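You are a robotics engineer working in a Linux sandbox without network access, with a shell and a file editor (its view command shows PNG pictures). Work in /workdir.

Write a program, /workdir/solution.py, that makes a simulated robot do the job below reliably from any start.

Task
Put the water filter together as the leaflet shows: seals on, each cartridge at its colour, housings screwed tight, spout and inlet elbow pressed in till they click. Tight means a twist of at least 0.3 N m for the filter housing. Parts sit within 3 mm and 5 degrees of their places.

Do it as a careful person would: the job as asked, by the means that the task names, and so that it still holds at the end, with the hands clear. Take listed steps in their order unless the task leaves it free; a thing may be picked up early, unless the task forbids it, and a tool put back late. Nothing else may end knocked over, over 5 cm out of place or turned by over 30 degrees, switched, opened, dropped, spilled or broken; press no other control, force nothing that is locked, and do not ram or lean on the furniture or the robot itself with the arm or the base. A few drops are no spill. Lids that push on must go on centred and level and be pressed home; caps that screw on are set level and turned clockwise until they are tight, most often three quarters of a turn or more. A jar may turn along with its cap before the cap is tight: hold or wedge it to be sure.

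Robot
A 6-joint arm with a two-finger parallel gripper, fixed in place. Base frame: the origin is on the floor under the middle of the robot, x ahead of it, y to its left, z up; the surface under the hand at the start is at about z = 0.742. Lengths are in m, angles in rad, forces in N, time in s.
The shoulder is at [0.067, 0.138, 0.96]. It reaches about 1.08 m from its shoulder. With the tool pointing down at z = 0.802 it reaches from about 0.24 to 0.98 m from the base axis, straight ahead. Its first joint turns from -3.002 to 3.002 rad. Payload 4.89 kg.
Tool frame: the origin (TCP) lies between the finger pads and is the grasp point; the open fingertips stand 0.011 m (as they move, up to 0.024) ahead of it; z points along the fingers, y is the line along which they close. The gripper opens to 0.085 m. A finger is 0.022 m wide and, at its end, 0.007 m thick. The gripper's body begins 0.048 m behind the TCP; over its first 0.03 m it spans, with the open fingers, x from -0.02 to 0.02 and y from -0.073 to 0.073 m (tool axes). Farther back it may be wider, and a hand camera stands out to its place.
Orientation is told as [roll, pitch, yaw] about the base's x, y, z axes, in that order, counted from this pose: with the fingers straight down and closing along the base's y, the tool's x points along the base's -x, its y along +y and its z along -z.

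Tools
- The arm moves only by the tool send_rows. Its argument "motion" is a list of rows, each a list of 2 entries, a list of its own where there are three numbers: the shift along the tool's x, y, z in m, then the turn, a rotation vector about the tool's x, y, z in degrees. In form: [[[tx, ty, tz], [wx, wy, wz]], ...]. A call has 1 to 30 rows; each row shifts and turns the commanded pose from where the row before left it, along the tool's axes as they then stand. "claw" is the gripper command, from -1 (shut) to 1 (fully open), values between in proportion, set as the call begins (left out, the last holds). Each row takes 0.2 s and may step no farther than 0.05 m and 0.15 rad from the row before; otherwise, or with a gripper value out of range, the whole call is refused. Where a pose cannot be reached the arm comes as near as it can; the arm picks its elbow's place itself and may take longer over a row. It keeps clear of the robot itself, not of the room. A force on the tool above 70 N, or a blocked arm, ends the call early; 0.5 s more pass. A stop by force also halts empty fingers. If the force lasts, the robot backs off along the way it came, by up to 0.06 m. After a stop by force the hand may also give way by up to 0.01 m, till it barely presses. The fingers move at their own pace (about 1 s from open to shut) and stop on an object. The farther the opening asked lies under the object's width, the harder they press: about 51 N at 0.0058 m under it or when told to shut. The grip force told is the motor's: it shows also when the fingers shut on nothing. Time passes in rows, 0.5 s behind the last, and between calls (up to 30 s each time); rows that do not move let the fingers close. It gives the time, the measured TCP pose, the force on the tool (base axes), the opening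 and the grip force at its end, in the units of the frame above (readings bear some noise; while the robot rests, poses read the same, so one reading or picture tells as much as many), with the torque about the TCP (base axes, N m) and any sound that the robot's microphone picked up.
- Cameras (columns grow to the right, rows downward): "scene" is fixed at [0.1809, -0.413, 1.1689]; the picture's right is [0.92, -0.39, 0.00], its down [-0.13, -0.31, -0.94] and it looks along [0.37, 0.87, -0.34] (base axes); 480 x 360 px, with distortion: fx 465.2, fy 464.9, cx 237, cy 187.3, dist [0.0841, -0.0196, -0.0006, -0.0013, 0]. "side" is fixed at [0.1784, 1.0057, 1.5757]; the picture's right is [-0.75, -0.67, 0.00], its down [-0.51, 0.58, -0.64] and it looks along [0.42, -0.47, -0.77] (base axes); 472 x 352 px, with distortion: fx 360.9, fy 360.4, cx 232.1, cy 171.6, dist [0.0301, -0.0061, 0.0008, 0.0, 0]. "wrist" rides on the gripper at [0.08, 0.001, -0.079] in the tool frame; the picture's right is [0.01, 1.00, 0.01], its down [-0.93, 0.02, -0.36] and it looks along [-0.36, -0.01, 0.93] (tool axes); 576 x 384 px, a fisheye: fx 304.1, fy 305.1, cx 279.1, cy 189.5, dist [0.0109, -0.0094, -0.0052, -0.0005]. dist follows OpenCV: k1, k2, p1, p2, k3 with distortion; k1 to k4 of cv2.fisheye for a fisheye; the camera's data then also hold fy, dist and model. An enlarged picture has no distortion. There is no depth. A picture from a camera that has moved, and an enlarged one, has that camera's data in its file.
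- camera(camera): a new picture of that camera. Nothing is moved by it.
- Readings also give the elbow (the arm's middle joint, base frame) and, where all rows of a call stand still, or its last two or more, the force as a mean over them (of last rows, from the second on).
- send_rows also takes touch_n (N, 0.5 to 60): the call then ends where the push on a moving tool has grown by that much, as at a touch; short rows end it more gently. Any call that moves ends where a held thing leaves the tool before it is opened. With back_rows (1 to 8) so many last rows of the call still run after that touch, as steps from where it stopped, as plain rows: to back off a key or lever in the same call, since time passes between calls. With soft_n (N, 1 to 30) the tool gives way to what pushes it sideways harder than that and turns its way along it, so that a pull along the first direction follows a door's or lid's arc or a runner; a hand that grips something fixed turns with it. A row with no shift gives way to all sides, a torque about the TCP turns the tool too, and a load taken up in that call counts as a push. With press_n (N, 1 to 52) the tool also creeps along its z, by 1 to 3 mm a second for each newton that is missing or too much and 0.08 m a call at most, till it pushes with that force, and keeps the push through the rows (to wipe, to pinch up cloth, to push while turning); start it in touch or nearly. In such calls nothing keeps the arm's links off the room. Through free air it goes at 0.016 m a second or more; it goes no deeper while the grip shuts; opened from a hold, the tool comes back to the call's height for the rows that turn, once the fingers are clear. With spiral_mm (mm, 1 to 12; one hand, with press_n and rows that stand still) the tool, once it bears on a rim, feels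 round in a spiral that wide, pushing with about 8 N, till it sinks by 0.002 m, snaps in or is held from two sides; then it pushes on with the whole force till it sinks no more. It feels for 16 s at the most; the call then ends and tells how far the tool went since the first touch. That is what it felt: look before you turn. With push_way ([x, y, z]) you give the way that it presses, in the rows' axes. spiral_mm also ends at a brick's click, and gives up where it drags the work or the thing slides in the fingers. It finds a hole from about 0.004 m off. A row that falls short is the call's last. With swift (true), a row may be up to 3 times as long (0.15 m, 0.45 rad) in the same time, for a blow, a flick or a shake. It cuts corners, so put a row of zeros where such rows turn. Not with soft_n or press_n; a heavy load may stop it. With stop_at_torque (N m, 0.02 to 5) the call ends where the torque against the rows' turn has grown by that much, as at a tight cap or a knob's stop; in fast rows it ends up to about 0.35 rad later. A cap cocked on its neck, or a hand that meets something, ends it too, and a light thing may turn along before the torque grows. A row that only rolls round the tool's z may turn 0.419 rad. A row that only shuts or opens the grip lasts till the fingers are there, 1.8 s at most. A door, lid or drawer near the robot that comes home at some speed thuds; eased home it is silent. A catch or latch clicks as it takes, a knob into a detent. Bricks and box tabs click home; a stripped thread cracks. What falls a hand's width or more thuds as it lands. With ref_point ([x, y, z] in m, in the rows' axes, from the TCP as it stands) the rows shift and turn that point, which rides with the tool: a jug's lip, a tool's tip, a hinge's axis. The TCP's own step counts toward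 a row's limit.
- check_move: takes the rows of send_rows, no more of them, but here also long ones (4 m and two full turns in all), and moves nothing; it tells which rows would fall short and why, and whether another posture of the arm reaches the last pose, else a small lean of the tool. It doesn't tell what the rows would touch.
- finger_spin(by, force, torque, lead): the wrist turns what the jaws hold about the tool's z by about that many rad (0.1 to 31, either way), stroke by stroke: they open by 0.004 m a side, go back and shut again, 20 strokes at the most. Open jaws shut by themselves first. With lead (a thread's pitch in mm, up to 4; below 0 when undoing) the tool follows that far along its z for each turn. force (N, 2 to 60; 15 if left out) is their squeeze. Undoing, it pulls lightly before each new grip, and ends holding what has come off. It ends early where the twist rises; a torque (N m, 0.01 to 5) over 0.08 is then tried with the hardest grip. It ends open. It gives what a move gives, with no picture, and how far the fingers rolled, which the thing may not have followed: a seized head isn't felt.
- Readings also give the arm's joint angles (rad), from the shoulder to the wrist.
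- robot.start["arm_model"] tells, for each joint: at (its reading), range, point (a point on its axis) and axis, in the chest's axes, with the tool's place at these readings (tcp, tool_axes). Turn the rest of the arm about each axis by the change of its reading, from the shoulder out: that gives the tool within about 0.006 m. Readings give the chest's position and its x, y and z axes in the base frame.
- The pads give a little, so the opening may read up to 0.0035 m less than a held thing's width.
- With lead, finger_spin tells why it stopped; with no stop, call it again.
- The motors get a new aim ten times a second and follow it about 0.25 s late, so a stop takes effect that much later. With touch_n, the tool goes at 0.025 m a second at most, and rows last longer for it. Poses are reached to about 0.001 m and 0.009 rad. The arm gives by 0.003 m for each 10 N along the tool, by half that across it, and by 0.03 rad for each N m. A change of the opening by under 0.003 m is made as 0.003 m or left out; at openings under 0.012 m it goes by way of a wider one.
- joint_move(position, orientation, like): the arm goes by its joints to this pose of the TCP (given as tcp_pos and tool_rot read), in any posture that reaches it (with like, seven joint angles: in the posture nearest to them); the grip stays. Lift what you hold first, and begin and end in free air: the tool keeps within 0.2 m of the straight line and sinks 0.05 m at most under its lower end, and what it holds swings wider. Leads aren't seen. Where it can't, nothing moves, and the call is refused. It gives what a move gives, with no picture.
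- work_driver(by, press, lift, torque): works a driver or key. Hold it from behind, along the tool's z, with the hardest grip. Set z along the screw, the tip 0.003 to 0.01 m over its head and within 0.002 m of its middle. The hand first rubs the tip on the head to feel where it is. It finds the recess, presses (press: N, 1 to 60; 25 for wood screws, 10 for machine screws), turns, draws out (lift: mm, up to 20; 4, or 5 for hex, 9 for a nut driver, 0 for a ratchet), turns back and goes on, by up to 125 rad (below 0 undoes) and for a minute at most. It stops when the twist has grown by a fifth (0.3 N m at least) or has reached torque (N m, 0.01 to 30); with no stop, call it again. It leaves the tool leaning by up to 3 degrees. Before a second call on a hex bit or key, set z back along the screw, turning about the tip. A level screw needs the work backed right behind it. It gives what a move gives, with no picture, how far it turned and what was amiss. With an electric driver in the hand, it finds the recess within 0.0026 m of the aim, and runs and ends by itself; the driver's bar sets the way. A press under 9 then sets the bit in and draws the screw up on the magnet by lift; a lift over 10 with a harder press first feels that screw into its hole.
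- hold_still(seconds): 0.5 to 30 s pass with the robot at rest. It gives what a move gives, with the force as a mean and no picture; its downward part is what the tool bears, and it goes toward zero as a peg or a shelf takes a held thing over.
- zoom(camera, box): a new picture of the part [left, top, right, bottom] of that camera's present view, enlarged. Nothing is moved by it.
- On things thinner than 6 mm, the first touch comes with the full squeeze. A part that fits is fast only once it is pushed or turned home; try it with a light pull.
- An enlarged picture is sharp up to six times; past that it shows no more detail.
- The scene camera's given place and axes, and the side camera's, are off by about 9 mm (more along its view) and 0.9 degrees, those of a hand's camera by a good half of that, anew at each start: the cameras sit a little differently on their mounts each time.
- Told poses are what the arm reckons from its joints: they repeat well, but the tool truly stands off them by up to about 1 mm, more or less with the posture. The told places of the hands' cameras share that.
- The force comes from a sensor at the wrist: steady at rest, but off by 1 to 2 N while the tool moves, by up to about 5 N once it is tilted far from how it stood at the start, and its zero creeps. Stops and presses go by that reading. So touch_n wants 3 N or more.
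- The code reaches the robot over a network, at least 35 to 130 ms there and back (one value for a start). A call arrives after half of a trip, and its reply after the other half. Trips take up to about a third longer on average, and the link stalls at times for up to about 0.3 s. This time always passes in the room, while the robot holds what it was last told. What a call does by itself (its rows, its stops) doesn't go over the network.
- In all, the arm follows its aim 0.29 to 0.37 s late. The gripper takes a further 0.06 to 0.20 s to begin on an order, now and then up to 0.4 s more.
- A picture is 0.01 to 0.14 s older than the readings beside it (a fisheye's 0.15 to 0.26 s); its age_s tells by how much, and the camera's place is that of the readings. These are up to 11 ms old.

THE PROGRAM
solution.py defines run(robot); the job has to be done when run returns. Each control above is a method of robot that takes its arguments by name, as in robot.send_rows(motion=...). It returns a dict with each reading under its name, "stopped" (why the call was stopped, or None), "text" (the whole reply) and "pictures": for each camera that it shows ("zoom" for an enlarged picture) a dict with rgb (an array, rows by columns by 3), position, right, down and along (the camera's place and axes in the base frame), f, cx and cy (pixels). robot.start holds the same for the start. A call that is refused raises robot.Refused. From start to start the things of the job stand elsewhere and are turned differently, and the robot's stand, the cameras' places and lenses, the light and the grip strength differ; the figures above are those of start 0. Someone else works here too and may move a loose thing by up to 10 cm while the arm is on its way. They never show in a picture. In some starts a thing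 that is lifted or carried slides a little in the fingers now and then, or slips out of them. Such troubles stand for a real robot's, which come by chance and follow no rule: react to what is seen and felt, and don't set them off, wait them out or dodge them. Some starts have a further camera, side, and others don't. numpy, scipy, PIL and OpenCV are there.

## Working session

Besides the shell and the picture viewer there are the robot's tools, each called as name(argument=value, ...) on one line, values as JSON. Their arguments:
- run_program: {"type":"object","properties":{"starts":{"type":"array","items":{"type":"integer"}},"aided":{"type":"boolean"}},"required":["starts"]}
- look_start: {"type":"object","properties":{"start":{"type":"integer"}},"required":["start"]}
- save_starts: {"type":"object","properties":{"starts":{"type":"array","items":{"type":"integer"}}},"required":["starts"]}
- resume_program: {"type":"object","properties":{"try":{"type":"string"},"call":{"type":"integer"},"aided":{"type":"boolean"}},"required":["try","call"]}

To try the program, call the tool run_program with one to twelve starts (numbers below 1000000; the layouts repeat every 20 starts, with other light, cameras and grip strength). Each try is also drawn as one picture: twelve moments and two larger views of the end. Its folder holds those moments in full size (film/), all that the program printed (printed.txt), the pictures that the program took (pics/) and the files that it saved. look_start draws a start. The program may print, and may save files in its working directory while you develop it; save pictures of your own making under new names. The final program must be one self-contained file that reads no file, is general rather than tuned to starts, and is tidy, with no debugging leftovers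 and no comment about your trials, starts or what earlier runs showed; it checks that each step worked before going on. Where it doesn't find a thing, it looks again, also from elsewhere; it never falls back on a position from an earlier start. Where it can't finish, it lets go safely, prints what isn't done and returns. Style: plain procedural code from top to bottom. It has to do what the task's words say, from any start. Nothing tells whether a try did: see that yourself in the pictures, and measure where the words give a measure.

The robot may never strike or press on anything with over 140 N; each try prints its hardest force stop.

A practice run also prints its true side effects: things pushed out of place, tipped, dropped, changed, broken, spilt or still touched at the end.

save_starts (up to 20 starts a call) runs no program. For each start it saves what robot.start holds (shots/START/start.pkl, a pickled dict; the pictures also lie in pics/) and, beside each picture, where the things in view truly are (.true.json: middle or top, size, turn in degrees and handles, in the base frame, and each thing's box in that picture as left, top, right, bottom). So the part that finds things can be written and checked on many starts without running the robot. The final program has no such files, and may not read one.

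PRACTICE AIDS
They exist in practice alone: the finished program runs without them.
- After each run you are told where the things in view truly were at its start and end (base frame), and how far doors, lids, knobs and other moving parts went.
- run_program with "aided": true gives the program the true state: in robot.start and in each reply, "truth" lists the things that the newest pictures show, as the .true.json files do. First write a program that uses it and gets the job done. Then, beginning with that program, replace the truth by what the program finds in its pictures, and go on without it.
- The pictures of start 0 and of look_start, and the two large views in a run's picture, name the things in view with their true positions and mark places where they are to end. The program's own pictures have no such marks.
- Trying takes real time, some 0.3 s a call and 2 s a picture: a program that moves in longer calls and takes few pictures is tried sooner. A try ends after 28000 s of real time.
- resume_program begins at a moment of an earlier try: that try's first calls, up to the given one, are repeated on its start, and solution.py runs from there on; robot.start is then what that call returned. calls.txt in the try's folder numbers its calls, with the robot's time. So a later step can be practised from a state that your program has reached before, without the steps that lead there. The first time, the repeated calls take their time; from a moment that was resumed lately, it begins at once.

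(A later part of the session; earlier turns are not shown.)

```bash
cd /workdir && cat src/36_search.py src/40_find.py
```

```text
# ---------------------------------------------------------------- finding a part by its colours

# Redness, blueness and brightness counted from white, and how far each may stray.
PAINTS = {
    "white": ((0.0, -0.01, -0.1), (0.05, 0.06, 0.26)), "blue": ((-0.55, 0.57, -0.9), (0.22, 0.16, 0.45)),
    "black": ((0.0, 0.04, -1.6), (0.08, 0.08, 0.3)), "red": ((0.7, -0.28, -0.9), (0.22, 0.16, 0.4)),
    "wood": ((0.2, -0.34, -0.55), (0.08, 0.1, 0.4)), "pale blue": ((-0.17, 0.1, -0.3), (0.06, 0.07, 0.17)),
    "grey": ((-0.03, -0.05, -0.7), (0.08, 0.12, 0.4)),
}


def beads(path, radius, *paints):
    """Places along a path where a part of this radius shows one of these paints."""
    path = np.array(path, float)
    return SimpleNamespace(points=(path[1:] + path[:-1]) / 2, ways=unit(np.diff(path, axis=0)),
                           radius=radius, paints=paints)


def upward(low, high, count):
    return np.linspace(low * UP, high * UP, count + 1)


def looks_of(thing):
    """What to look for; the search starts where the first entry's paint is seen."""
    chrome, clear = ("glassy", "grey", "white", "black"), ("glassy", "grey", "white", "pale blue")
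    return {
        "seal": [beads(26.2 * spokes(UP, 12)[np.arange(13) % 12] + 2 * UP, 2, "red")],
        "cartridge": [beads(upward(8, 88, 6), 18, thing.colour), beads(upward(0, 96, 9), 18, thing.colour, "grey")],
        "housing": [beads(upward(0, 104, 9), 26, *clear), beads(upward(1, 17, 3), 27, "pale blue")],
        "holder": [beads([(x, 0, 12) for x in np.linspace(-40, 40, 6)], 42, "wood"),
                   beads([(0, y, 12) for y in np.linspace(-44, 44, 6)], 38, "wood")],
        "elbow": [beads(upward(17, 49, 4), 8.8, "white"), beads(upward(1, 15, 2), 5, "white", "grey"),
                  beads([(12, 0, 40), (20, 0, 40)], 7.4, "white", "grey"), beads([(24, 0, 40), (26, 0, 40)], 5.9, "blue")],
        "spout": [beads(upward(17, 52, 4), 11, *chrome), beads(upward(2, 14, 1), 5, *chrome),
                  beads(upward(60, 117, 4), 4.4, *chrome), beads(TUBE[1:5], 4.4, *chrome), beads(TUBE[4:], 4.4, *chrome)],
        "base": [beads([(x, 0, -8) for x in np.linspace(-170, 170, 9)], 58, "white")]
        + [beads(upward(6, 18, 1) + [x, 0, 0], 10, "blue") for x in PORT_X.values()]
        + [beads([(x, -41, 0) for x in np.linspace(-120, 120, 10)], 8, "blue", "black")],
    }[thing.kind]


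def painted(job, view, *paints):
    """How likely each pixel is to show one of the paints."""
    if view.odds is None:
        strays = {name: (view.tint - np.float32(job.white + middle)) / np.float32(spread)
                  for name, (middle, spread) in PAINTS.items()}
        strays["table"] = (view.off_table - np.float32([0, 0, -0.03])) / np.float32([0.026, 0.024, 0.07])
        view.odds = {name: (1 + np.einsum("ijk,ijk->ij", stray, stray) / 8) ** -6 for name, stray in strays.items()}
        edges = np.hypot(cv2.Sobel(view.rgb, -1, 1, 0), cv2.Sobel(view.rgb, -1, 0, 1)).mean(2) > 8 * view.grain
        gap = 0.018 * view.focal[0]
        glassy = ndimage.distance_transform_edt(ndimage.distance_transform_edt(~edges) < gap) > gap + 2.5
        view.odds["glassy"] = 10 * view.odds["table"] * glassy + 0.002      # the table, seen through or mirrored
        view.odds["table"] *= 10 * ~glassy
        total = sum(view.odds.values())
        wood, table = (ndimage.maximum_filter(view.odds[name] > 0.7 * total, 7) for name in ("wood", "table"))
        view.odds = {name: odds / total * (name in ("wood", "table", "red", "blue") or ~(wood & table))
                     for name, odds in view.odds.items()}                   # where the two meet they blend to grey
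    return sum(view.odds[name] for name in paints)


def likeness(job, looks, poses, views):
    """For each pose, how much more of a part's paints the views show inside its outline than beside it."""
    total = 0
    for look in looks:
        ends = np.stack([look.points, look.points + look.ways]) * job.mm
        ends = np.einsum("pij,ebj->epbi", poses[:, :3, :3], ends) + poses[:, None, :3, 3]
        offsets = np.array([-0.6, 0, 0.6, -1.1, 1.1]) * look.radius + [0, 0, 0, -4, 4]
        contrast, weight = 0, 0.5
        for view in views:
            local = apply(inv(eye_of(job, view)), ends).astype(np.float32)
            place, ahead = pixels(view, local)
            across = unit(ahead - place)[..., ::-1] * [1, -1] * view.focal * job.mm / norm(local[0], axis=2)[..., None]
            paint, seen = np.moveaxis(sampled(view.sought[look.paints], place + offsets[:, None, None, None] * across), -1, 0)
            contrast += seen.min(0) * (paint[:3].mean(0) - 0.6 * paint[3:].max(0) - 0.4 * paint[3:].mean(0))
            weight += seen.min(0)
        total += np.sqrt(np.maximum((contrast / weight).mean(1), 0) + 0.02)
    return (total / len(looks)) ** 2 - 0.02


def stirred(poses, pivot, distance, angle, random):
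    """The poses, each shifted and turned about a point of the part at random; half of them stay as level as they are."""
    size = random.random((len(poses), 1)) + 0.2
    level = random.random((len(poses), 1)) < 0.5
    rotations = Rotation.from_rotvec(random.normal(size=(len(poses), 3)) * angle * size * (1 - level * [1, 1, 0]))
    result = poses.copy()
    result[:, :3, :3] = rotations.as_matrix() @ poses[:, :3, :3]
    result[:, :3, 3] += ((poses - result)[:, :3, :3] @ pivot
                         + random.normal(size=(len(poses), 3)) * distance * size * (1 - level * UP))
    return result


def climb(job, poses, pivot, first, last, rate):
    """Lets many poses climb towards a better rating, dropping the worse ones as it goes.

    first and last tell how many poses a round keeps and how far it shifts and turns them.
    rate gives back the poses, which it may amend, and their ratings.
    """
    scores = np.full(len(poses), -np.inf)
    for keep, distance, angle in np.geomspace(first, last, 13):
        young = np.repeat(poses, max(300 // len(poses), 5), 0)
        young, fitness = rate(stirred(young, pivot, distance, angle, job.random))
        best = fitness.reshape(len(poses), -1).argmax(1) + np.arange(0, len(young), len(young) // len(poses))
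        poses = np.where((fitness[best] > scores)[:, None, None], young[best], poses)
        scores = np.maximum(fitness[best], scores)
        order = np.argsort(-scores)[:round(keep)]
        poses, scores = poses[order], scores[order]
    return scores, poses


def likeliest_poses(job, thing, spot, views):
    """The poses round a spot in which a part best matches the paints in the views, with their likeness."""
    looks = looks_of(thing)
    sideways = [turn("x", np.pi / 2), turn("x", -np.pi / 2)] * 2
    rests = [np.eye(4)] + {"base": [], "seal": [], "holder": [turn("x", np.pi)],
                           "housing": sideways + [turn("x", np.pi)]}.get(thing.kind, sideways)
    pivot, size = looks[0].points.mean(0) * job.mm, 0.004 + 0.08 * np.ptp(looks[0].points) * MM

    def rate(poses):
        chance = job.random.random((3, len(poses), 1))
        if thing.kind in BOXES:
            poses[:, :3, 2] = np.sign(poses[:, :3, 2] * UP)
            poses[:, :3, 0] = unit(poses[:, :3, 0] * (1 - UP))
            poses[:, :3, 1] = np.cross(poses[:, :3, 2], poses[:, :3, 0])
        else:
            poses[:, :3, :3] @= Rotation.from_rotvec(2 * np.pi * chance[0] * (chance[1] < 0.15) * UP).as_matrix()
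        gap = lowest(job, thing.kind, poses) - job.table
        drop = np.where((chance[2, :, 0] < 0.25) | (thing.kind in BOXES), gap, np.minimum(gap, 0))
        poses[:, 2, 3] -= drop
        aslant = abs(poses[:, 2, 2]) * norm(poses[:, 2, :2], axis=1)
        return poses, likeness(job, looks, poses, views) - 0.8 * (gap - drop) - 0.2 * aslant

    seeds = np.array([turn("z", 2 * np.pi * i / 300) @ rests[i % len(rests)] for i in range(300)])
    seeds[:, :3, 3] = spot - seeds[:, :3, :3] @ pivot
    return zip(*climb(job, seeds, pivot, (100, size, 0.1 if thing.kind in BOXES else 0.25), (2, 0.0015, 0.03), rate))


def along_edges(job, thing, views):
    """The pose within a centimetre or so of a thing's in which its outline runs along the most edges."""
    sights = []
    for view in views:
        across, down = (cv2.Sobel(view.rgb, -1, *order) / (8 * view.grain) for order in ((1, 0), (0, 1)))
        grain = np.stack([across ** 2, across * down, down ** 2], -1).mean(2)
        grain *= (showing(job, view, thing) / (4 + grain[..., 0] + grain[..., 2]))[..., None]
        edges, eye = seen_outline(job, thing, view)
        place, ahead = (project(job, view, on_part(job, thing.pose, edges[:, :3] + way)) for way in (0, edges[:, 3:6]))
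        x, y = unit(ahead - place).T
        sights.append((view, edges[:, :3] * job.mm, np.c_[y * y - 0.25, -2 * x * y, x * x - 0.25],
                       cv2.GaussianBlur(grain, (0, 0), 0.6 * view.focal[0] / norm(eye))))

    def rate(poses):
        total = 0
        for view, points, weights, image in sights:
            local = inv(eye_of(job, view)) @ poses
            places = pixels(view, points @ local[:, :3, :3].transpose(0, 2, 1) + local[:, None, :3, 3])
            total += (sampled(image, places) * weights).sum((1, 2))
        return poses, total

    pivot = MIDDLES[thing.kind] * job.mm
    return climb(job, np.array([thing.pose] * 100), pivot, (100, 0.005, 0.08), (2, 0.0005, 0.01), rate)[1][0]


def views_of(job, point, views):
    """The five views that have a point nearest to the middle of what the fingers leave free."""
    return sorted(views, key=lambda view: norm(project(job, view, point) - view.centre + [0, 40]))[:5]


def candidates(job, thing, views, tries, centre=None, reach=np.inf):
    """Where a thing may lie and the views that show it there, the likeliest first. What other things explain is left out."""
    looks = looks_of(thing)
    known = [other for other in others(job, thing) if other.kind not in (*BOXES, "seal")]
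    for view in views:
        shown = unhidden(job, view, known + view.held, margin=4) * over_table(job, view)
        view.sought = {look.paints: np.float32(np.dstack([painted(job, view, *look.paints), shown])) for look in looks}
    size = max(looks[0].radius, 0.25 * np.ptp(looks[0].points)) * 0.7 * MM / CELL
    heights = np.array([0.01, 0.025, 0.045, 0.075])
    layers = np.array([average(from_above(job, views, [view.sought[looks[0].paints].prod(2) for view in views], height))
                       for height in heights]) ** 2
    layers = np.array([cv2.GaussianBlur(layer, (0, 0), size) - 1.4 * cv2.GaussianBlur(layer, (0, 0), 2.5 * size)
                       for layer in layers])
    layer, row, column = np.nonzero((layers == ndimage.maximum_filter(layers, (3, 7, 7))) & (layers > 0.01))
    spots = np.c_[GROUND[row, column], job.table + heights[layer]][np.argsort(-layers[layer, row, column])]
    spots = spots[within(job.table_edges, spots, 0.02) & (centre is None or norm(spots - centre, axis=1) < reach)]
    found = []
    for spot in spots[~taken(job, thing, spots, 6)][:tries]:
        best = views_of(job, spot, views)
        found += [(score, pose, best) for score, pose in likeliest_poses(job, thing, spot, best)]
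    guesses = []
    for score, pose, best in sorted(found, key=lambda entry: -entry[0])[:tries]:
        guess = fit(job, posed(thing, pose), best)
        guesses.append((score * guess.support, guess, best))
    return [(guess, best) for _, guess, best in sorted(guesses, key=lambda entry: -entry[0])]


def taken(job, thing, points, margin=0.0):
    """Which points lie in the leaflet, or in or within margin (mm) of another thing than this."""
    result = cKDTree(job.leaflet).query(points)[0] < 0.009
    for other in others(job, thing):
        twin = other.kind == thing.kind
        if twin or "seal" not in (other.kind, thing.kind):
            growth = -2 if other.kind == "holder" and not twin else margin
            result |= inside(other.kind, apply(inv(other.pose), points) / job.mm, growth, solid=True)
    return result


def has_room(job, guess):
    """Whether a thing can be there: over the table, no higher than it can rest, and not inside another."""
    core = on_part(job, guess.pose, np.vstack([look.points for look in looks_of(guess)]))
    return (taken(job, guess, core, 3).mean() < 0.2 and within(job.table_edges, core).any()
            and -0.008 < lowest(job, guess.kind, guess.pose) - job.table < 60 * job.mm)


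def settled(job, thing):
    """The nearest pose in which a part stands or lies flat on the table."""
    axis = thing.pose[:3, 2]
    rest = unit(axis * (UP if abs(axis[2]) > 0.7 else 1 - UP))
    middle = shift(*middle_of(job, thing))
    pose = middle @ twist(unit(np.cross(axis, rest)) * np.arccos(min(axis @ rest, 1))) @ inv(middle) @ thing.pose
    return above(pose, job.table - lowest(job, thing.kind, pose))


def look_alikes(job, kind):
    """Changes of a part's pose that leave much of its outline where it is."""
    length = 2 * MIDDLES[kind][2] * job.mm
    slides = [shift(z=distance * MM) for distance in (0, 7, -7, 14, -14, 21, -21, -28)]
    flips = [shift(z=length) @ turn("x", np.pi) @ slide for slide in slides[:3]]
    rolls = [turn("z", angle * DEG) for angle in (8, -8, 20, -20, 45, -45, 90, -90, 135, -135, 180)]
    return {"cartridge": slides, "housing": slides + flips, "elbow": slides[:5] + rolls[2:],
            "spout": slides + rolls[:6], "seal": slides[:3], "holder": rolls[:5] + flips[:1],
            "base": rolls[:2] + rolls[-1:] + [shift(x * job.mm) for x in (15, -15, 30, -30, 85, -85)]}[kind]


def polished(job, guess, views):
    """Fits a guess again and again, from poses that look much like it, while that meets more edges."""
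    best = guess
    for _ in range(4):
        seed = best
        starts = [seed.pose @ change for change in look_alikes(job, guess.kind)]
        for start in [along_edges(job, seed, views), settled(job, seed)] + starts:
            if best.support > 0.88:
                break
            trial = fit(job, posed(seed, start), views, reach=4)
            if trial.support > best.support and lowest(job, trial.kind, trial.pose) > job.table - 4 * MM:
                best = trial
        if best.support < seed.support + 0.02:
            break
    return best


# ---------------------------------------------------------------- knowing where everything is

SIGHT = {"seal": 0.055, "cartridge": 0.08, "housing": 0.09, "elbow": 0.06, "spout": 0.11, "holder": 0.08, "base": 0.19}
ENOUGH = {"seal": 0.8, "cartridge": 0.75, "housing": 0.62, "elbow": 0.75, "spout": 0.6, "holder": 0.5, "base": 0.55}


def name_of(thing):
    return f"{thing.colour or ''} {thing.kind}".strip()


def believe(job, thing, guess):
    """Takes a guess for a thing's place; what is on the base goes along with it."""
    thing.pose, thing.support = guess.pose, guess.support
    if thing is job.base:
        for part in job.things:
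            if part.seat is not None:
                part.pose = None if thing.pose is None else thing.pose @ part.seat


def calibrate(job, guess, views, enough):
    """Fits the base, and by it the kit's size, the table's height and how the camera sits; tells whether it fits."""
    trials = []
    for change in [np.eye(4)] + look_alikes(job, "base"):
        trial, base = copy(job), posed(guess, guess.pose @ change)
        for reach in (10, 5, 1):
            base = fit(trial, base, views, reach=reach, calibrate=True)
        trials.append((base.support - 10 * norm(trial.bracket[:3, 3]), trial, base))
        if trials[-1][0] > 0.8:
            break
    _, trial, base = max(trials, key=lambda entry: entry[0])
    if base.support < enough or abs(trial.mm / MM - 1) > 0.15:
        return False
    job.mm, job.bracket, job.table = trial.mm, trial.bracket, base.pose[2, 3] - PLATE_HEIGHT * trial.mm
    believe(job, job.base, base)
    return True


def find_base(job):
    for reach in (0.48, 0.8):
        job.overview = tour(job, reach)
        tint = np.vstack([view.tint[::3, ::3].reshape(-1, 3) for view in job.overview])
        job.white = np.median(tint[tint[:, 2] > np.percentile(tint[:, 2], 97)], 0)
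        for guess, views in candidates(job, job.base, job.overview, 12)[:4]:
            if calibrate(job, guess, views, 0.62):
                return
    raise RuntimeError("the base is nowhere to be seen")


def study_base(job):
    """Finds the base, measures it from many sides and gives the colours of its labels, from IN to OUT."""
    for _ in range(3):
        find_base(job)
        map_leaflet(job, job.overview)
        views = []
        for i in range(8):
            point = on_part(job, job.base.pose, ((-80, 80)[i % 2], 0, 0))
            go_and_look(job, point, views, (0.22, 0.22, 0.36)[i % 3], spin=True)
            views.append(close_view(job, point, 0.11))
        if calibrate(job, job.base, views, 0.75):
            labels = np.array([lattice(LABEL[0] + [x + 3, 3, 0], LABEL[2] + [x - 3, -3, 0], 1.5) for x in NECK_X])
            seen = np.concatenate([sampled(view.tint, project(job, view, on_part(job, job.base.pose, labels)))
                                   for view in views], 1)
            tint = np.array([np.median(label[label.any(1)], 0) for label in seen]) - job.white
            return min(permutations(COLOURS), key=lambda colours: norm(tint - [PAINTS[c][0] for c in colours]))
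    raise RuntimeError("the base cannot be measured")


def standing_guesses(job, thing):
    """The poses of a fitting that stands in a holder or in its port."""
    if thing.kind not in PORT_X:
        return []
    sockets = [holder.pose @ shift(z=16 * job.mm) for holder in others(job) if holder.kind == "holder"]
    return [posed(thing, socket @ turn("z", angle * DEG))
            for socket in sockets if socket[2, 2] > 0.9 for angle in range(0, 360, 20)]


def guesses_in(job, thing, views, tries, centre=None, reach=np.inf):
    """Polished guesses of where the views show a thing, the likeliest first."""
    found = candidates(job, thing, views, tries, centre, reach)
    standing = []
    for guess in standing_guesses(job, thing):
        if centre is None or norm((guess.pose[:3, 3] - centre)[:2]) < reach:
            best = views_of(job, guess.pose[:3, 3], views)
            standing.append((fit(job, guess, best, (1, 1, 1, 0.01, 0.01, 0.3), guess.pose), best))
    standing = sorted(standing, key=lambda entry: -entry[0].support)[:1]
    for guess, best in [entry for entry in standing if entry[0].support > ENOUGH[thing.kind] + 0.1] + found:
        if has_room(job, guess):
            guess = polished(job, guess, best)
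            if has_room(job, guess):
                yield guess


def look_at(job, point, radius, count):
    """Close views of a point from several sides."""
    views = []
    for _ in range(count):
        go_and_look(job, point, views)
        views.append(close_view(job, point, radius))
    return views


def measure(job, thing):
    """Looks closely where a thing is believed to be, and tells whether it is there."""
    for _ in range(2):
        middle, radius = middle_of(job, thing), SIGHT[thing.kind]
        views = look_at(job, middle, radius, 2 + (thing.kind in PORT_X))
        best = polished(job, fit(job, thing, views), views)
        if best.support < ENOUGH[thing.kind] + 0.1:
            best = max([best, *islice(guesses_in(job, thing, views, 4, middle, 1.3 * radius), 2)],
                       key=lambda guess: guess.support)
        if best.support < ENOUGH[thing.kind] - 0.2:
            break
        believe(job, thing, best)
        if best.support > ENOUGH[thing.kind] and norm(middle_of(job, thing) - middle) < 0.4 * radius:
            return True
    return False


def search(job, thing):
    """Goes through the places where the overview may show a thing, and tells whether it is at one of them."""
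    for guess in islice(guesses_in(job, thing, job.overview, 12), 4):
        believe(job, thing, guess)
        if measure(job, thing):
            return True
    believe(job, thing, posed(thing, None))
    return False


def locate(job, thing):
    """Measures where a thing is now, going over the table again if it is not where it was."""
    if thing.pose is not None and measure(job, thing):
        return
    believe(job, thing, posed(thing, None))
    for reach in (0.48, 0.8):
        job.overview = tour(job, reach)
        if search(job, thing):
            return
    raise RuntimeError(f"the {name_of(thing)} is nowhere to be seen")


def locate_base(job):
    """Measures the base again by its two ends, and looks for it if it is not about where it was."""
    if job.base.pose is not None:
        views = []
        for point in on_part(job, job.base.pose, [(-90, -35, 0), (90, -35, 0)]):
            go_and_look(job, point, views)
            views.append(close_view(job, point, 0.095))
        seen = fit(job, job.base, views, reach=8)
        if seen.support > ENOUGH["base"]:
            believe(job, job.base, seen)
            return
    if job.load is None:
        locate(job, job.base)
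    elif not measure(job, job.base):
        raise RuntimeError("the base is not where it was")


def survey(job):
    """Finds the loose things in the overview, and looks closer at those that it shows poorly."""
    for _, alike in groupby(job.things[1:], name_of):
        alike = list(alike)
        for thing, guess in zip(alike, guesses_in(job, new_thing(alike[0].kind, alike[0].colour), job.overview,
                                                  12 if alike[0].kind == "spout" else 4 + 2 * len(alike))):
            believe(job, thing, guess)
    map_rack(job, job.overview)
    for thing in job.things[1:]:
        doubtful = thing.support < 0.6 or thing.kind in PORT_X
        if thing.pose is None or doubtful and not measure(job, thing):
            search(job, thing)


def check_neighbours(job, *ignored):
    """Takes a wide view, and looks for the loose things that it does not show where they were."""
    view = wide_view(job)
    for thing in others(job, job.base, *ignored):
        points = on_part(job, thing.pose, SKINS[thing.kind][::10])
        in_sight = sampled(showing(job, view, thing), project(job, view, points)).mean() > 0.9
        if thing.seat is None and in_sight and fit(job, thing, [view], (2, 2, 1, 0.02, 0.02, 0.05)).support < 0.35:
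            with suppress(RuntimeError):
                locate(job, thing)
```

```bash
cd /workdir && cat dev/wrap.py dev/x_slip.py dev/lib.py dev/mk.sh; ls runs | tail -14; ls runs/030_start136; cat runs/030_start136/printed.txt | tail -20; cat runs/030_start136/calls.txt | tail -8 | cut -c1-200
```

```text
# ======================= development wrapper (not part of the final program)
import pickle,time,traceback,sys
_T0=time.time(); _S=SimpleNamespace(job=None,n=0,views=[],truth=[])
_ALL=open('all.txt','w',buffering=1); _LOG=open('log.txt','w',buffering=1); _S.limit=3; _S.cap=6000; _S.only=None; _S.mis=[]
class _Stop(BaseException): pass
def _p(*a):
    print('%4.0f'%_S.job.reading['clock'],'c%d'%_S.n,*a,file=_LOG)
def _pose(P): return 'None' if P is None else '(%.1f %.1f %.1f) t%.0f'%(*(P[:3,3]*1000),tilt_of(P)/DEG)
def _err(job,th):
    N={'seal':'housing seal','housing':'filter housing','spout':'filter spout','elbow':'inlet elbow','base':'filter base'}.get(th.kind,f'{th.colour} filter cartridge')
    T=[t for t in _S.truth if t['name']==N]
    if th.pose is None or not T: return ''
    return 'err'+str(np.round(1000*min((middle_of(job,th)-t['centre'] for t in T),key=norm),1))
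class _Robot:
    def __init__(s,r): s.r=r; s.start=r.start; s.Refused=r.Refused
    def __getattr__(s,k):
        def f(**kw):
            if time.time()-_T0>_S.cap: raise _Stop('time cap')
            _S.n+=1; r=getattr(s.r,k)(**kw)
            print(_S.n,k,{a:(len(b) if a=='motion' else np.round(b,2).tolist() if not isinstance(b,str) else b) for a,b in kw.items()},np.round(1000*np.array(r.get('tcp_pos',[0])),1),r.get('ft_force'),r.get('wrist_torque'),r.get('opening'),(r.get('stopped') or '')[:60],file=_ALL)
            if k in('camera','zoom'): _S.truth=r.get('truth') or []
            h=[l for l in r['text'].split('\n') if 'heard' in l or 'spiral' in l or 'first touch' in l]
            h+=[l[:150] for l in r['text'].split('\n') if 'out of reach' in l or 'fall short' in l]
            if h or r.get('stopped') and 'as was asked' not in r.get('stopped') and 'amount asked' not in r.get('stopped'): _p('   !',h,(r.get('stopped') or '').split('; the comm')[0])
            return r
        return f
def _wrap(name,after=None,before=None):
    f=globals()[name]
    def g(*a,**k):
        b=before(*a,**k) if before else None
        r=f(*a,**k)
        if after: after(r,b,*a,**k)
        return r
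    globals()[name]=g
def _save(tag):
    j=_S.job; d={k:v for k,v in vars(j).items() if k not in('robot','overview','lens')}
    pickle.dump(d,open(f'state_{_S.n:04d}_{tag}.pkl','wb'))
_wrap('begin',lambda r,b,*a:setattr(_S,'job',r))
def _v(r,b,job,pic):
    r.n=_S.n; _S.views.append((_S.n,{k:(cv2.imencode('.jpg',v,[1,96,7,0x111111])[1] if k=='rgb' else v) for k,v in pic.items()},{k:job.reading[k] for k in('tcp_pos','tool_rot','joint angles','opening')},_S.truth))
_wrap('view_from',_v)
_wrap('tour',lambda r,b,job,reach:_p('tour',reach,len(r)))
_wrap('study_base',lambda r,b,job:_p('base',_pose(job.base.pose),'mm %.3f'%(job.mm*1000),r,_err(job,job.base)))
_wrap('measure',lambda r,b,job,th:_p('measure',name_of(th),r,'%.2f'%th.support,_pose(th.pose),'moved %.1f'%(1000*norm((th.pose-b)[:3,3])),_err(job,th)),lambda job,th:(_save('measure'),th.pose)[1])
_wrap('survey',lambda r,b,job:_p('survey',[(t.kind[:3],round(float(t.support),2)) for t in job.things]),lambda job:_save('survey'))
_wrap('install',before=lambda job,th,seat:(_p('==',name_of(th),'real %.0f'%(time.time()-_T0)),_save('install')))
def _t(job,th,g): _p('take',name_of(th),'w %.0f cost %.1f tilt %.0f'%(g.width*1000,g.cost,tilt_of(th.pose@g.pose@FINGERS_DOWN)/DEG),'awk %.1f'%awkwardness(job,obstacles(job,th),th.pose,g,.04)); _save('take')
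_wrap('take',lambda r,b,job,th,g:_p('  taken dz %.1f open %.1f'%(1000*(inv(g.pose)@job.grasp)[2,3],1000*job.reading['opening'])),_t)
_wrap('ring_middle',lambda r,b,job:_p('  ring',np.round(r,1),_err(job,job.load)))
_wrap('feel_for_seat',before=lambda job,goal:(_save('hand'),held_pose(job),_p('  in hand',_err(job,job.load),'lean %.0f'%(tilt_of(job.tool@FINGERS_DOWN)/DEG))))
def _side(r,b,v):
    L=sys._getframe(2)
    if L.f_code.co_name=='feel_for_seat':
        L=L.f_locals; _p('   bears',np.round(1000*(L['job'].tool-L['goal']@L['job'].grasp)[:3,3]+UP*RELEASE[L['kind']],1),np.round(L['force'],1),'at',np.round(1000*v,1))
_wrap('unit',_side)
_S.best=0
_wrap('fit',lambda r,b,*a,**k:(setattr(_S,'best',max(_S.best,r.support)),setattr(_S,'last',r)))
_wrap('base_has_moved',lambda r,b,job:_p('  base moved',r,'%.2f'%_S.last.support,_S.last.shown,np.round(1000*(_S.last.pose-b)[:3,3],1)),lambda job:job.base.pose)
_wrap('count_as_seated',before=lambda job,th,seat:_p('  seated',_pose(inv(job.base.pose@seat)@(job.tool@inv(job.grasp) if job.load else th.pose)),job.reading['ft_force']))
_wrap('push_home',lambda r,b,job,th,top,f:_p('  push',f,'proud %.1f'%(r*1000)))
_wrap('put_aside',before=lambda job,th,seat=None:(_p('aside',name_of(th)),_save('aside')))
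_wrap('measure_turn',lambda r,b,job,th,seat:_p('  turn %.1f'%(r/DEG),'%.2f'%th.support),lambda *a:_save('turn'))
_wrap('seat_seal',lambda r,b,job,th:_p('  seal',_pose(inv(th.pose)@_S.last.pose),'%.2f'%_S.last.support))
_S.sc=None
def _f(r,b,job,poses,*a,**k):
    if _S.sc is not None: _S.sc+=' [%.1f]'%job.joints[5]*('stop_at_torque' in k)+' %.0f'%(100*r['wrist_torque'][2])
_wrap('screw_stroke',lambda r,b,job:(_p('  screw dz %.1f'%(1000*(job.tool[2,3]-b)),_S.sc),setattr(_S,'sc',None)),lambda job:(setattr(_S,'sc',''),job.tool[2,3])[1])
_wrap('locate_base',lambda r,b,job:_p('  base %.2f'%job.base.support,'moved %.1f %.1fdeg'%(1000*norm((job.base.pose-b)[:3,3]),rotation_vector(inv(b)@job.base.pose)[2]/DEG),_err(job,job.base)),lambda job:np.eye(4) if job.base.pose is None else job.base.pose)
_wrap('follow',_f)
def _w(job):
    e=sys.exception(); _p('MISHAP',e,[f.name for f in traceback.extract_tb(e.__traceback__) if f.name!='g'][1:],_pose(job.tool),job.reading['opening'],job.reading['ft_force']); _save('mishap'); _S.mis.append(_S.n)
    if len(_S.mis)>=_S.limit: wide_view(job); raise _Stop('mishaps')
_wrap('withdraw',before=_w)
_install=install
def install(job,th,seat):
    if _S.only is None or th.kind in _S.only: _install(job,th,seat)
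_run=run
def run(robot):
    try:
        _run(_Robot(robot))
    except _Stop as e: print('dev stop:',e)
    except Exception: traceback.print_exc(file=sys.stdout,limit=-4)
    job=_S.job; _save('end'); pickle.dump(_S.views,open('views.pkl','wb')); print('t %.0f real %.0f cpu %.0f'%(job.reading['clock'],time.time()-_T0,time.process_time()),'mishaps at',_S.mis)
_S.limit=4; _R=np.random.default_rng()
def _inject(job,seat,goal):
    if job.load.kind=='seal' or _R.random()<.35 or len(job.tried)>2: return
    tool=goal@job.grasp; h=unit(np.cross(tool[:3,1],UP)); e=h*_R.uniform(2,8)*_R.choice((-1,1))-UP*_R.uniform(0,7)
    job.grasp=inv(shift(*(-e*MM))@goal)@tool; _p('  INJECT',np.round(e,1))
_wrap('set_on_base',before=_inject)
import glob,sys,pickle,time
sys.path.insert(0,'dev')
from util import *
exec(compile(''.join(open(f).read() for f in sorted(glob.glob('src/*.py'))),'/tmp/all.py','exec'))
open('/tmp/all.py','w').write(''.join(open(f).read() for f in sorted(glob.glob('src/*.py'))))
def blank(st):
    job=SimpleNamespace(arm=arm_geometry(st),mm=MM,table=.742,things=[],rack=np.zeros((1,3)),walls=np.zeros((0,3)),load=None,clicked=False,tried=[],hold=None,grasp=None,bracket=np.eye(4),table_tint=None,overview=[],leaflet=np.zeros((1,3)),random=np.random.default_rng(0))
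    note(job,st); job.camera=inv(job.tool)@camera_pose(st['pictures']['wrist']); job.lens=view_from(job,st['pictures']['wrist']); return job
def dataset(s):
    D=pickle.load(open(glob.glob(f'runs/0[12][09]_start{s}/data.pkl')[-1],'rb')); job=blank(D['start'])
    def mk(raw): note(job,{'text':'',**raw[1]}); return view_from(job,raw[0])
    D['mk']=mk; return job,D
def calibrated(s):
    job,D=dataset(s); V=[D['mk'](r) for r in D['survey']]; f=f'/tmp/cal{s}.pkl'
    B=[t for t in D['truth'] if t['name']=='filter base'][0]
    base=posed(new_thing('base'),shift(*B['centre'][:2],.778)@turn('z',B['yaw']*DEG)); job.things=[base]; job.base=base
    if not os.path.exists(f):
        C=[D['mk'](r) for r in D['base']]
        for W,reach in ((V,12),(C,8),(C,1)): base.pose,sup=fit(job,base,W,(30,30,30,0,0,.2),reach=reach,calibrate=True)
        pickle.dump((base.pose,job.mm,job.bracket),open(f,'wb'))
    base.pose,job.mm,job.bracket=pickle.load(open(f,'rb')); job.table=base.pose[2,3]-36*job.mm; job.overview=V
    T=np.vstack([v.tint[::3,::3].reshape(-1,3) for v in V]); job.white=np.median(T[T[:,2]>np.percentile(T[:,2],97)],0)
    return job,D,V
def drawn(job,v,g,z=1,pad=25,col=(255,0,255)):
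    u=project(job,v,on_part(job,g.pose,outline(g.kind,apply(inv(g.pose),eye_of(job,v)[:3,3])/job.mm,g.pose[2,:3])[:,:3]))
    im=cv2.resize(v.rgb.astype(np.uint8),None,fx=z,fy=z); dots(im,u*z+(z-1)/2,col,.8)
    u=project(job,v,on_part(job,g.pose,CORNERS[g.kind])); h=int((np.ptp(u,axis=0).max()+2*pad)*z); return cv2.getRectSubPix(im,(h,h),tuple((u.min(0)+u.max(0))*z/2))
def replay(run,n=None):
    """job state saved at or before call n of a run, and a function view(n)"""
    d=glob.glob(f'runs/{run}*')[0]; F=sorted(glob.glob(d+'/state_*.pkl')); f=[f for f in F if n is None or int(f.split('_')[-2])<=n][-1]
    job=SimpleNamespace(**pickle.load(open(f,'rb'))); job.file=f; job.tried=getattr(job,'tried',[]); job.arm.limits[2]=.3,2.76; job.arm.limits[4]=.4,2.5; R={r[0]:r for r in pickle.load(open(d+'/views.pkl','rb'))}; job.overview=[]
    def view(k):
        _,pic,rd,tr=R[k]; j=copy(job); note(j,{'text':'',**rd}); v=view_from(j,{**pic,'rgb':cv2.imdecode(pic['rgb'],1)}); v.truth=tr; v.n=k; return v
    job.lens=view(min(R)); view.all=sorted(R); view.after=lambda n,c:[view(k) for k in view.all if k>n and view.all.index(k)<[i for i,q in enumerate(view.all) if q>n][0]+c]
    return job,view
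def fresh(run):
    """job as at the start of a run, with the first tour's views"""
    job,view=replay(run); n=int(open(glob.glob(f'runs/{run}*')[0]+'/log.txt').readline().split()[1][1:])
    job.mm,job.table,job.bracket,job.table_tint,job.load=MM,.742,np.eye(4),None,None; job.leaflet=job.rack=np.zeros((1,3)); job.random=np.random.default_rng(0)
    for t in job.things: t.pose=t.seat=None
    R=pickle.load(open(glob.glob(f'runs/{run}*')[0]+'/views.pkl','rb'))[0]; view_from(job,{**R[1],'rgb':cv2.imdecode(R[1]['rgb'],1)})
    job.overview=[view(k) for k in view.all if 0<k<=n]; map_walls(job,job.overview); view.n=n
    return job,view
def marked(job,v,g):
    """outline points: green where an edge was met, magenta where not"""
    m=showing(job,v,g); e,_=seen_outline(job,g,v); u=project(job,v,on_part(job,g.pose,e[:,:3])); im=v.rgb.astype(np.uint8).copy(); dots(im,u[sampled(m,u)>.99],(255,0,255),1)
    k=match_edges(job,g,v,m,.7,0)
    if k:
        u=project(job,v,on_part(job,g.pose,k.points)); ok=abs(((u-k.seen)*k.normal).sum(1))/k.per_mm<max(.6,1/k.per_mm); dots(im,u[ok],(0,255,0),1)
    return im
def seat_of(job,kind,i=0):
    x,h,a={'seal':(NECK_X[i],.5,0),'cartridge':(NECK_X[i],0,0),'housing':(NECK_X[i],5,0),'elbow':(PORT_X['elbow'],2,180),'spout':(PORT_X['spout'],2,-90)}[kind]
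    return shift(x*job.mm,0,h*job.mm)@turn('z',a*DEG)
def tell(th,m):
    return 'inf' if m[1] is None else '%.1f(w%.0f h%.0f lean %.0f>%.0f)'%(m[0],m[1].width*1e3,1e3*apply(m[1].pose,[0,0,.015])[2],*(tilt_of(p@m[1].pose@FINGERS_DOWN)/DEG for p in (th.pose,m[2])))
def plan(job,th,seat):
    t=time.time(); m=move_to_seat(job,th,seat); s=tell(th,m)
    if m[0]>6:
        try:
            a=move_aside(job,th,seat); s+=' aside '+tell(th,a); p=a[2]
            if th.kind in PORT_X: p=laid_at(job,th.kind,p@turn('z',-np.arctan(p[2,0]/p[2,1])),middle_of(job,posed(th,p))[:2])
            s+=' then '+tell(posed(th,p),move_to_seat(job,posed(th,p),seat))
        except RuntimeError: s+=' STUCK'
    return s+' %.0fs'%(time.time()-t)
#!/bin/sh
# mk.sh [extra files]: solution.py = src + development wrapper
cat src/*.py dev/wrap.py "$@" > solution.py && python -m py_compile solution.py && rm -rf __pycache__
028_start7
029_start130
030_start136
030_start137
030_start138
030_start139
030_start140
030_start143
030_start144
030_start145
030_start147
030_start149
030_start151
030_start152
all.txt
calls.txt
film
film.png
log.txt
pics
printed.txt
solution.py
31 27.9 s check_move
32 31.2 s send_rows
33 32.2 s hold_still
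34 32.3 s camera
35 32.7 s check_move
36 34.8 s send_rows
37 35.9 s hold_still
38 36.0 s camera
```

```bash
cd /workdir && cat runs/030_start136/log.txt; cat runs/030_start136/all.txt | cut -c1-150 | tail -12; ls -la --time-style=full-iso runs/030_start136 runs/030_start136/pics | head -40; free -m
```

```text
  36 c38 tour 0.48 10
27 check_move {'motion': 7} [0] None None None 
28 send_rows {'motion': 7} [ 307.5 -340.1 1082.9] [0.1, 0.7, 0.0] [-0.11, 0.03, 0.01] 0.0852 
29 hold_still {'seconds': 0.5} [ 307.6 -340.  1083. ] [0.3, 0.6, 0.0] [-0.08, 0.06, 0.01] 0.0852 
30 camera {'camera': 'wrist'} [0] None None None 
31 check_move {'motion': 13} [0] None None None 
32 send_rows {'motion': 13} [ 4.8070e+02 -6.0000e-01  1.0818e+03] [-0.3, -0.3, -0.3] [0.02, -0.04, 0.01] 0.0852 
33 hold_still {'seconds': 0.5} [ 4.8060e+02 -7.0000e-01  1.0819e+03] [-0.3, -0.1, 0.0] [0.0, -0.05, 0.0] 0.0852 
34 camera {'camera': 'wrist'} [0] None None None 
35 check_move {'motion': 7} [0] None None None 
36 send_rows {'motion': 7} [ 434.   190.9 1081.6] [0.1, -0.7, 0.4] [0.1, 0.02, 0.01] 0.0852 
37 hold_still {'seconds': 0.5} [ 434.1  190.7 1081.6] [0.1, -0.7, 0.2] [0.11, 0.01, 0.01] 0.0852 
38 camera {'camera': 'wrist'} [0] None None None 
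runs/030_start136:
total 1296
drwxr-xr-x  4 agent agent    4096 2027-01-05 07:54:44.039102625 +0000 .
drwxr-xr-x 81 agent agent    4096 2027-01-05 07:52:47.375097047 +0000 ..
-rw-r--r--  1 agent agent    2822 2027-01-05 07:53:23.655098782 +0000 all.txt
-rw-r--r--  1 agent agent     728 1970-01-01 00:00:00.000000000 +0000 calls.txt
drwxr-xr-x  2 agent agent    4096 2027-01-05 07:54:43.787102613 +0000 film
-rw-r--r--  1 agent agent 1194165 1970-01-01 00:00:00.000000000 +0000 film.png
-rw-r--r--  1 agent agent      22 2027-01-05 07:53:24.807098837 +0000 log.txt
drwxr-xr-x  2 agent agent    4096 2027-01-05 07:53:23.628070481 +0000 pics
-rw-r--r--  1 agent agent       0 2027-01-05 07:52:44.355372310 +0000 printed.txt
-rw-r--r--  1 agent agent   98826 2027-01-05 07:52:44.018775258 +0000 solution.py

runs/030_start136/pics:
total 3604
drwxr-xr-x 2 agent agent   4096 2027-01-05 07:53:23.628070481 +0000 .
drwxr-xr-x 4 agent agent   4096 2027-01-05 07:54:44.039102625 +0000 ..
-rw-r--r-- 1 agent agent    276 1970-01-01 00:00:00.000000000 +0000 000_scene.json
-rw-r--r-- 1 agent agent 219594 1970-01-01 00:00:00.000000000 +0000 000_scene.png
-rw-r--r-- 1 agent agent    274 1970-01-01 00:00:00.000000000 +0000 000_side.json
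-rw-r--r-- 1 agent agent 220248 1970-01-01 00:00:00.000000000 +0000 000_side.png
-rw-r--r-- 1 agent agent    274 1970-01-01 00:00:00.000000000 +0000 000_wrist.json
-rw-r--r-- 1 agent agent 278601 1970-01-01 00:00:00.000000000 +0000 000_wrist.png
-rw-r--r-- 1 agent agent    274 1970-01-01 00:00:00.000000000 +0000 002_wrist.json
-rw-r--r-- 1 agent agent 279645 1970-01-01 00:00:00.000000000 +0000 002_wrist.png
-rw-r--r-- 1 agent agent    271 1970-01-01 00:00:00.000000000 +0000 006_wrist.json
-rw-r--r-- 1 agent agent 252583 1970-01-01 00:00:00.000000000 +0000 006_wrist.png
-rw-r--r-- 1 agent agent    271 1970-01-01 00:00:00.000000000 +0000 011_wrist.json
-rw-r--r-- 1 agent agent 274562 1970-01-01 00:00:00.000000000 +0000 011_wrist.png
-rw-r--r-- 1 agent agent    273 1970-01-01 00:00:00.000000000 +0000 015_wrist.json
-rw-r--r-- 1 agent agent 286228 1970-01-01 00:00:00.000000000 +0000 015_wrist.png
-rw-r--r-- 1 agent agent    274 1970-01-01 00:00:00.000000000 +0000 020_wrist.json
-rw-r--r-- 1 agent agent 277263 1970-01-01 00:00:00.000000000 +0000 020_wrist.png
-rw-r--r-- 1 agent agent    273 1970-01-01 00:00:00.000000000 +0000 025_wrist.json
-rw-r--r-- 1 agent agent 289014 1970-01-01 00:00:00.000000000 +0000 025_wrist.png
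-rw-r--r-- 1 agent agent    271 1970-01-01 00:00:00.000000000 +0000 030_wrist.json
-rw-r--r-- 1 agent agent 305121 1970-01-01 00:00:00.000000000 +0000 030_wrist.png
-rw-r--r-- 1 agent agent    270 1970-01-01 00:00:00.000000000 +0000 034_wrist.json
-rw-r--r-- 1 agent agent 330721 1970-01-01 00:00:00.000000000 +0000 034_wrist.png
-rw-r--r-- 1 agent agent    272 1970-01-01 00:00:00.000000000 +0000 039_wrist.json
               total        used        free      shared  buff/cache   available
Mem:            3983         334        3353          13         523        3648
Swap:              0           0           0
```

```bash
cd /workdir && for s in 137 138; do echo "== $s"; grep -n -A28 "INJECT" runs/030_start$s/log.txt | grep -E "INJECT|bears|in hand|seated|MISHAP|==" | cut -c1-120 | head -70; done
```

```text
== 137
34: 383 c261   INJECT [ 3.2 -7.  -2.7]
36- 388 c265   in hand err[-2.6  6.1  2.4] lean 0
37- 402 c272    bears [ 0.5 -0.3 23.4] [-1.6 -0.2 13.2] at [-4.5 14.1]
38- 416 c283    bears [ 0.6  2.1 23.4] [-2.4 -0.7 14.1] at [10.3  3.2]
39- 429 c292    bears [ 1.5  2.5 23.7] [-1.8 -0.4 13.9] at [-4.7 -4.7]
40- 440 c300    bears [ 0.   0.9 23.5] [-1.3 -1.2 12.1] at [-7.1  6.8]
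41- 453 c309    bears [-0.3  2.7 23.5] [-0.7 -1.7 13.4] at [-0.  13.6]
42- 466 c318   seated (-5.4 3.5 16.3) t1 [-1.0, 3.9, 0.1]
44- 484 c329 == blue cartridge real 1155
49- 518 c355   in hand err[ 0.9 -0.2 -1.4] lean 0
50- 526 c357   seated (0.8 0.6 10.8) t0 [0.1, 0.1, 0.8]
52- 540 c366 == black cartridge real 1268
56: 564 c384   INJECT [ 6.   2.8 -5.7]
58- 570 c388   in hand err[-5.8 -2.6  4.9] lean 0
59- 584 c397    bears [ 0.9 -0.1 26.7] [-2.3  0.5 13.3] at [19.4 -3.4]
60- 597 c406    bears [ 2.4  0.1 26.6] [-1.2  0.4 13.8] at [-8.4 -3.2]
61- 610 c415    bears [ 0.7 -0.9 26.6] [-1.5 -0.6 13. ] at [ 4.7 12.7]
62- 622 c424    bears [ 1.7  1.  26.8] [-1.6 -0.8 13.1] at [ 0.5 17.2]
63- 636 c434    bears [ 1.6  3.1 26.4] [-1.1 -0.2 12.2] at [-8.9  9.6]
64- 651 c445    bears [-0.5  4.2 26.7] [-2.4 -0.9 13.6] at [-7.4  9.1]
65- 666 c456    bears [-0.9  6.3 26.5] [-1.5  0.1 12.5] at [5.4 7.6]
66- 678 c465    bears [-0.1  7.4 26.6] [-2.2 -0.9 13.3] at [12.6 26.9]
67- 691 c474    bears [ 0.8  9.4 26.4] [-2.2  0.7 12.6] at [18.3 -4.8]
68- 705 c484    bears [ 3.3  8.8 26.7] [-0.9  0.1 12.1] at [ -3.9 -10.7]
69- 718 c494    bears [ 1.7  6.7 26.3] [-1.3 -0.1 12.3] at [-10.5  12.2]
70- 731 c503    bears [ 0.8  8.3 26.4] [-0.9 -0.3 12.6] at [-16.1  16.2]
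71- 744 c512    bears [-1.2  9.3 26.6] [-0.9 -0.6 12.7] at [-11.6   8.2]
72- 757 c522    bears [-2.2 10.7 26.6] [-2.3  1.  13.7] at [10. -9.]
73- 770 c531    bears [-0.1  9.7 26.5] [-1.5 -0.6 13. ] at [ 7.1 20.9]
74- 783 c540    bears [ 0.1 11.4 26.4] [-0.7  1.4 12.7] at [-14.7 -12.1]
75- 784 c541 MISHAP the black cartridge does not find its seat ['bring', 'set_on_base', 'feel_for_seat'] (543.6 133.3 89
81- 840 c581   in hand err[ 0.3 -0.3 -0.9] lean 0
82- 848 c584   seated (0.2 0.2 11.3) t0 [-0.5, 0.2, -0.3]
84- 863 c593 == housing real 2621
88: 896 c616   INJECT [-0.1 -4.2 -3.1]
90- 903 c620   in hand err[0.2 4.1 3.4] lean 80
91- 922 c624   seated (-0.2 0.1 14.6) t0 [-3.8, -0.1, -3.0]
98-1052 c687 == housing real 3344
103-1090 c712   in hand err[-1.2 -1.5 -0.8] lean 81
104-1112 c717   seated (-0.3 -1.4 7.5) t1 [-7.2, -2.9, -6.3]
111-1235 c778 == housing real 4015
115:1272 c800   INJECT [ 0.7 -4.  -5.5]
117-1277 c804   in hand err[-0.2  4.   4.5] lean 0
118-1296 c808   seated (-0.6 -1.1 16.1) t0 [-0.9, 0.9, 0.0]
125-1425 c870 == elbow real 4768
132-1525 c917 MISHAP the elbow is not where it was ['bring', 'take'] (702.2 390.3 803.0) t135 0.0455 [-1.1, -0.2, -2.3]
140-1649 c1000   in hand err[ 1.4  3.6 -1. ] lean 45
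141-1662 c1006    bears [ 0.5  1.  14.3] [-1.1  1.1 13.7] at [ 2.4 -0.3]
142-1673 c1014    bears [-1.7  1.2 14.3] [-1.7 -0.7 13.8] at [4.7 0.7]
143-1686 c1024    bears [-2.5  0.6 14.4] [-1.2 -0.6 13.9] at [-6.8 -5.2]
== 138
35: 406 c267   INJECT [ 2.6  5.3 -0.8]
37- 411 c271   in hand err[-3.3 -6.6 -0.5] lean 0
38- 428 c281    bears [ 0.1 -0.3 22.9] [-1.7  2.2 14. ] at [ 9.2 -9.2]
39- 440 c290    bears [ 2.2 -2.  22.6] [-1.2  0.3 12.2] at [ 3.4 -0.7]
40- 456 c302    bears [ 3.8 -1.6 23. ] [-1.3  0.9 13.6] at [-0.6 -1. ]
41- 470 c313    bears [ 3.2 -3.3 22.9] [-1.4  0.2 13.9] at [3.1 2. ]
42- 482 c322    bears [ 4.  -2.5 22.6] [ 0.1  0.4 12.2] at [-17.1  -3.6]
43- 495 c331    bears [ 3.  -2.9 22.7] [-1.5  0.5 12.2] at [ 5.7 -2.3]
44- 509 c342    bears [ 4.4 -3.2 22.8] [-1.3  0.5 12.1] at [ 8.  -3.5]
45- 523 c352    bears [ 6.8 -4.3 22.9] [-1.4  0.4 13.9] at [-1.2 -2.4]
46- 536 c362    bears [ 5.2 -6.4 22.9] [-0.2 -0.9 13.7] at [-0.3 13.1]
47- 549 c371    bears [ 5.8 -4.6 22.7] [-0.8  0.5 12.1] at [-3.5 -2.3]
48- 563 c382    bears [ 3.5 -5.3 22.8] [-1.2  0.8 12.2] at [ 0.7 -9.5]
49- 576 c392    bears [ 3.7 -7.9 22.9] [-0.9 -0.1 12.6] at [1.1 2.9]
50- 590 c402    bears [ 5.1 -5.3 22.9] [-0.5  0.5 14.2] at [-7.9 -4. ]
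51- 605 c414    bears [ 2.3 -5.9 22.7] [-1.6 -0.4 14. ] at [ 5.  12.1]
52- 618 c423    bears [ 3.  -4.6 22.9] [-1.3  0.4 12.5] at [ 0.3 -1.4]
53- 632 c433    bears [ 4.  -6.2 22.8] [-1.2  0.1 14.3] at [-10.    6.9]
54- 632 c434 MISHAP the white cartridge does not find its seat ['bring', 'set_on_base', 'feel_for_seat'] (680.2 31.8 908
60- 685 c472   in hand err[-0.1 -0.2 -0.9] lean 0
61- 693 c474   seated (-0.0 0.1 12.3) t0 [1.5, 0.0, -0.1]
63- 709 c483 == blue cartridge real 2027
83: 856 c582   INJECT [-2.5  1.4 -2.2]
85- 863 c588   in hand err[ 2.4 -2.   2.2] lean 45
86- 886 c593   seated (-1.5 -0.4 11.9) t0 [5.7, 4.7, -1.0]
93-1016 c656 == housing real 3069
98-1055 c682   in hand err[ 0.  -0.8  0.2] lean 80
99-1077 c687   seated (-0.2 0.7 9.7) t0 [-1.4, -4.5, -6.3]
106-1200 c747 == housing real 3814
110:1225 c768   INJECT [ 6.6  2.3 -6.3]
112-1230 c772   in hand err[-6.1 -2.5  5.5] lean 0
113-1251 c777   seated (-0.2 0.5 17.5) t0 [0.9, 0.2, -0.5]
121-1396 c843 == elbow real 4820
129:1496 c891   INJECT [-0.7  2.6 -6.8]
131-1503 c895   in hand err[ 0.5 -3.1  6.3] lean 45
132-1516 c903    bears [ 0.1 -0.7 22.6] [-2.1  1.3 13.1] at [-1.1  8.8]
133-1532 c914   seated (0.7 -2.8 14.3) t0 [1.2, -7.2, -4.0]
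134-1543 c924   seated (-0.0 0.0 1.1) t0 [1.5, 1.7, 1.1]
136-1557 c931   seated (-0.0 0.0 0.0) t0 [1.1, -1.7, -1.1]
137-1567 c941   seated (-0.0 0.1 1.3) t0 [0.5, -0.1, -0.8]
141-1588 c957   seated (-0.0 -0.0 0.3) t0 [1.8, 3.1, 2.3]
143-1588 c957 == spout real 5196
147:1629 c984   INJECT [ 2.7  4.2 -6.9]
149-1638 c989   in hand err[-2.8 -5.2  5.7] lean 43
150-1649 c995    bears [ 0.5 -0.3 21.8] [-2.6  1.9 15.1] at [7.3 9.5]
151-1662 c1005    bears [-1.5 -2.2 21.6] [-1.9  2.2 15.1] at [2.6 5.7]
152-1681 c1018   seated (-3.7 2.8 13.1) t0 [-5.0, -3.4, -1.6]
153-1692 c1028   seated (0.1 -0.0 -1.4) t1 [0.8, 1.7, 0.7]
155-1704 c1034   seated (0.0 0.0 0.0) t0 [0.3, 0.3, -1.4]
156-1715 c1044   seated (-0.1 -0.0 -0.9) t0 [1.2, 2.5, 1.9]
158-1725 c1050   seated (0.0 0.0 0.0) t0 [0.6, 0.0, -0.9]
160-1741 c1062   seated (-0.0 -0.0 0.2) t0 [1.2, 2.3, 2.3]
```

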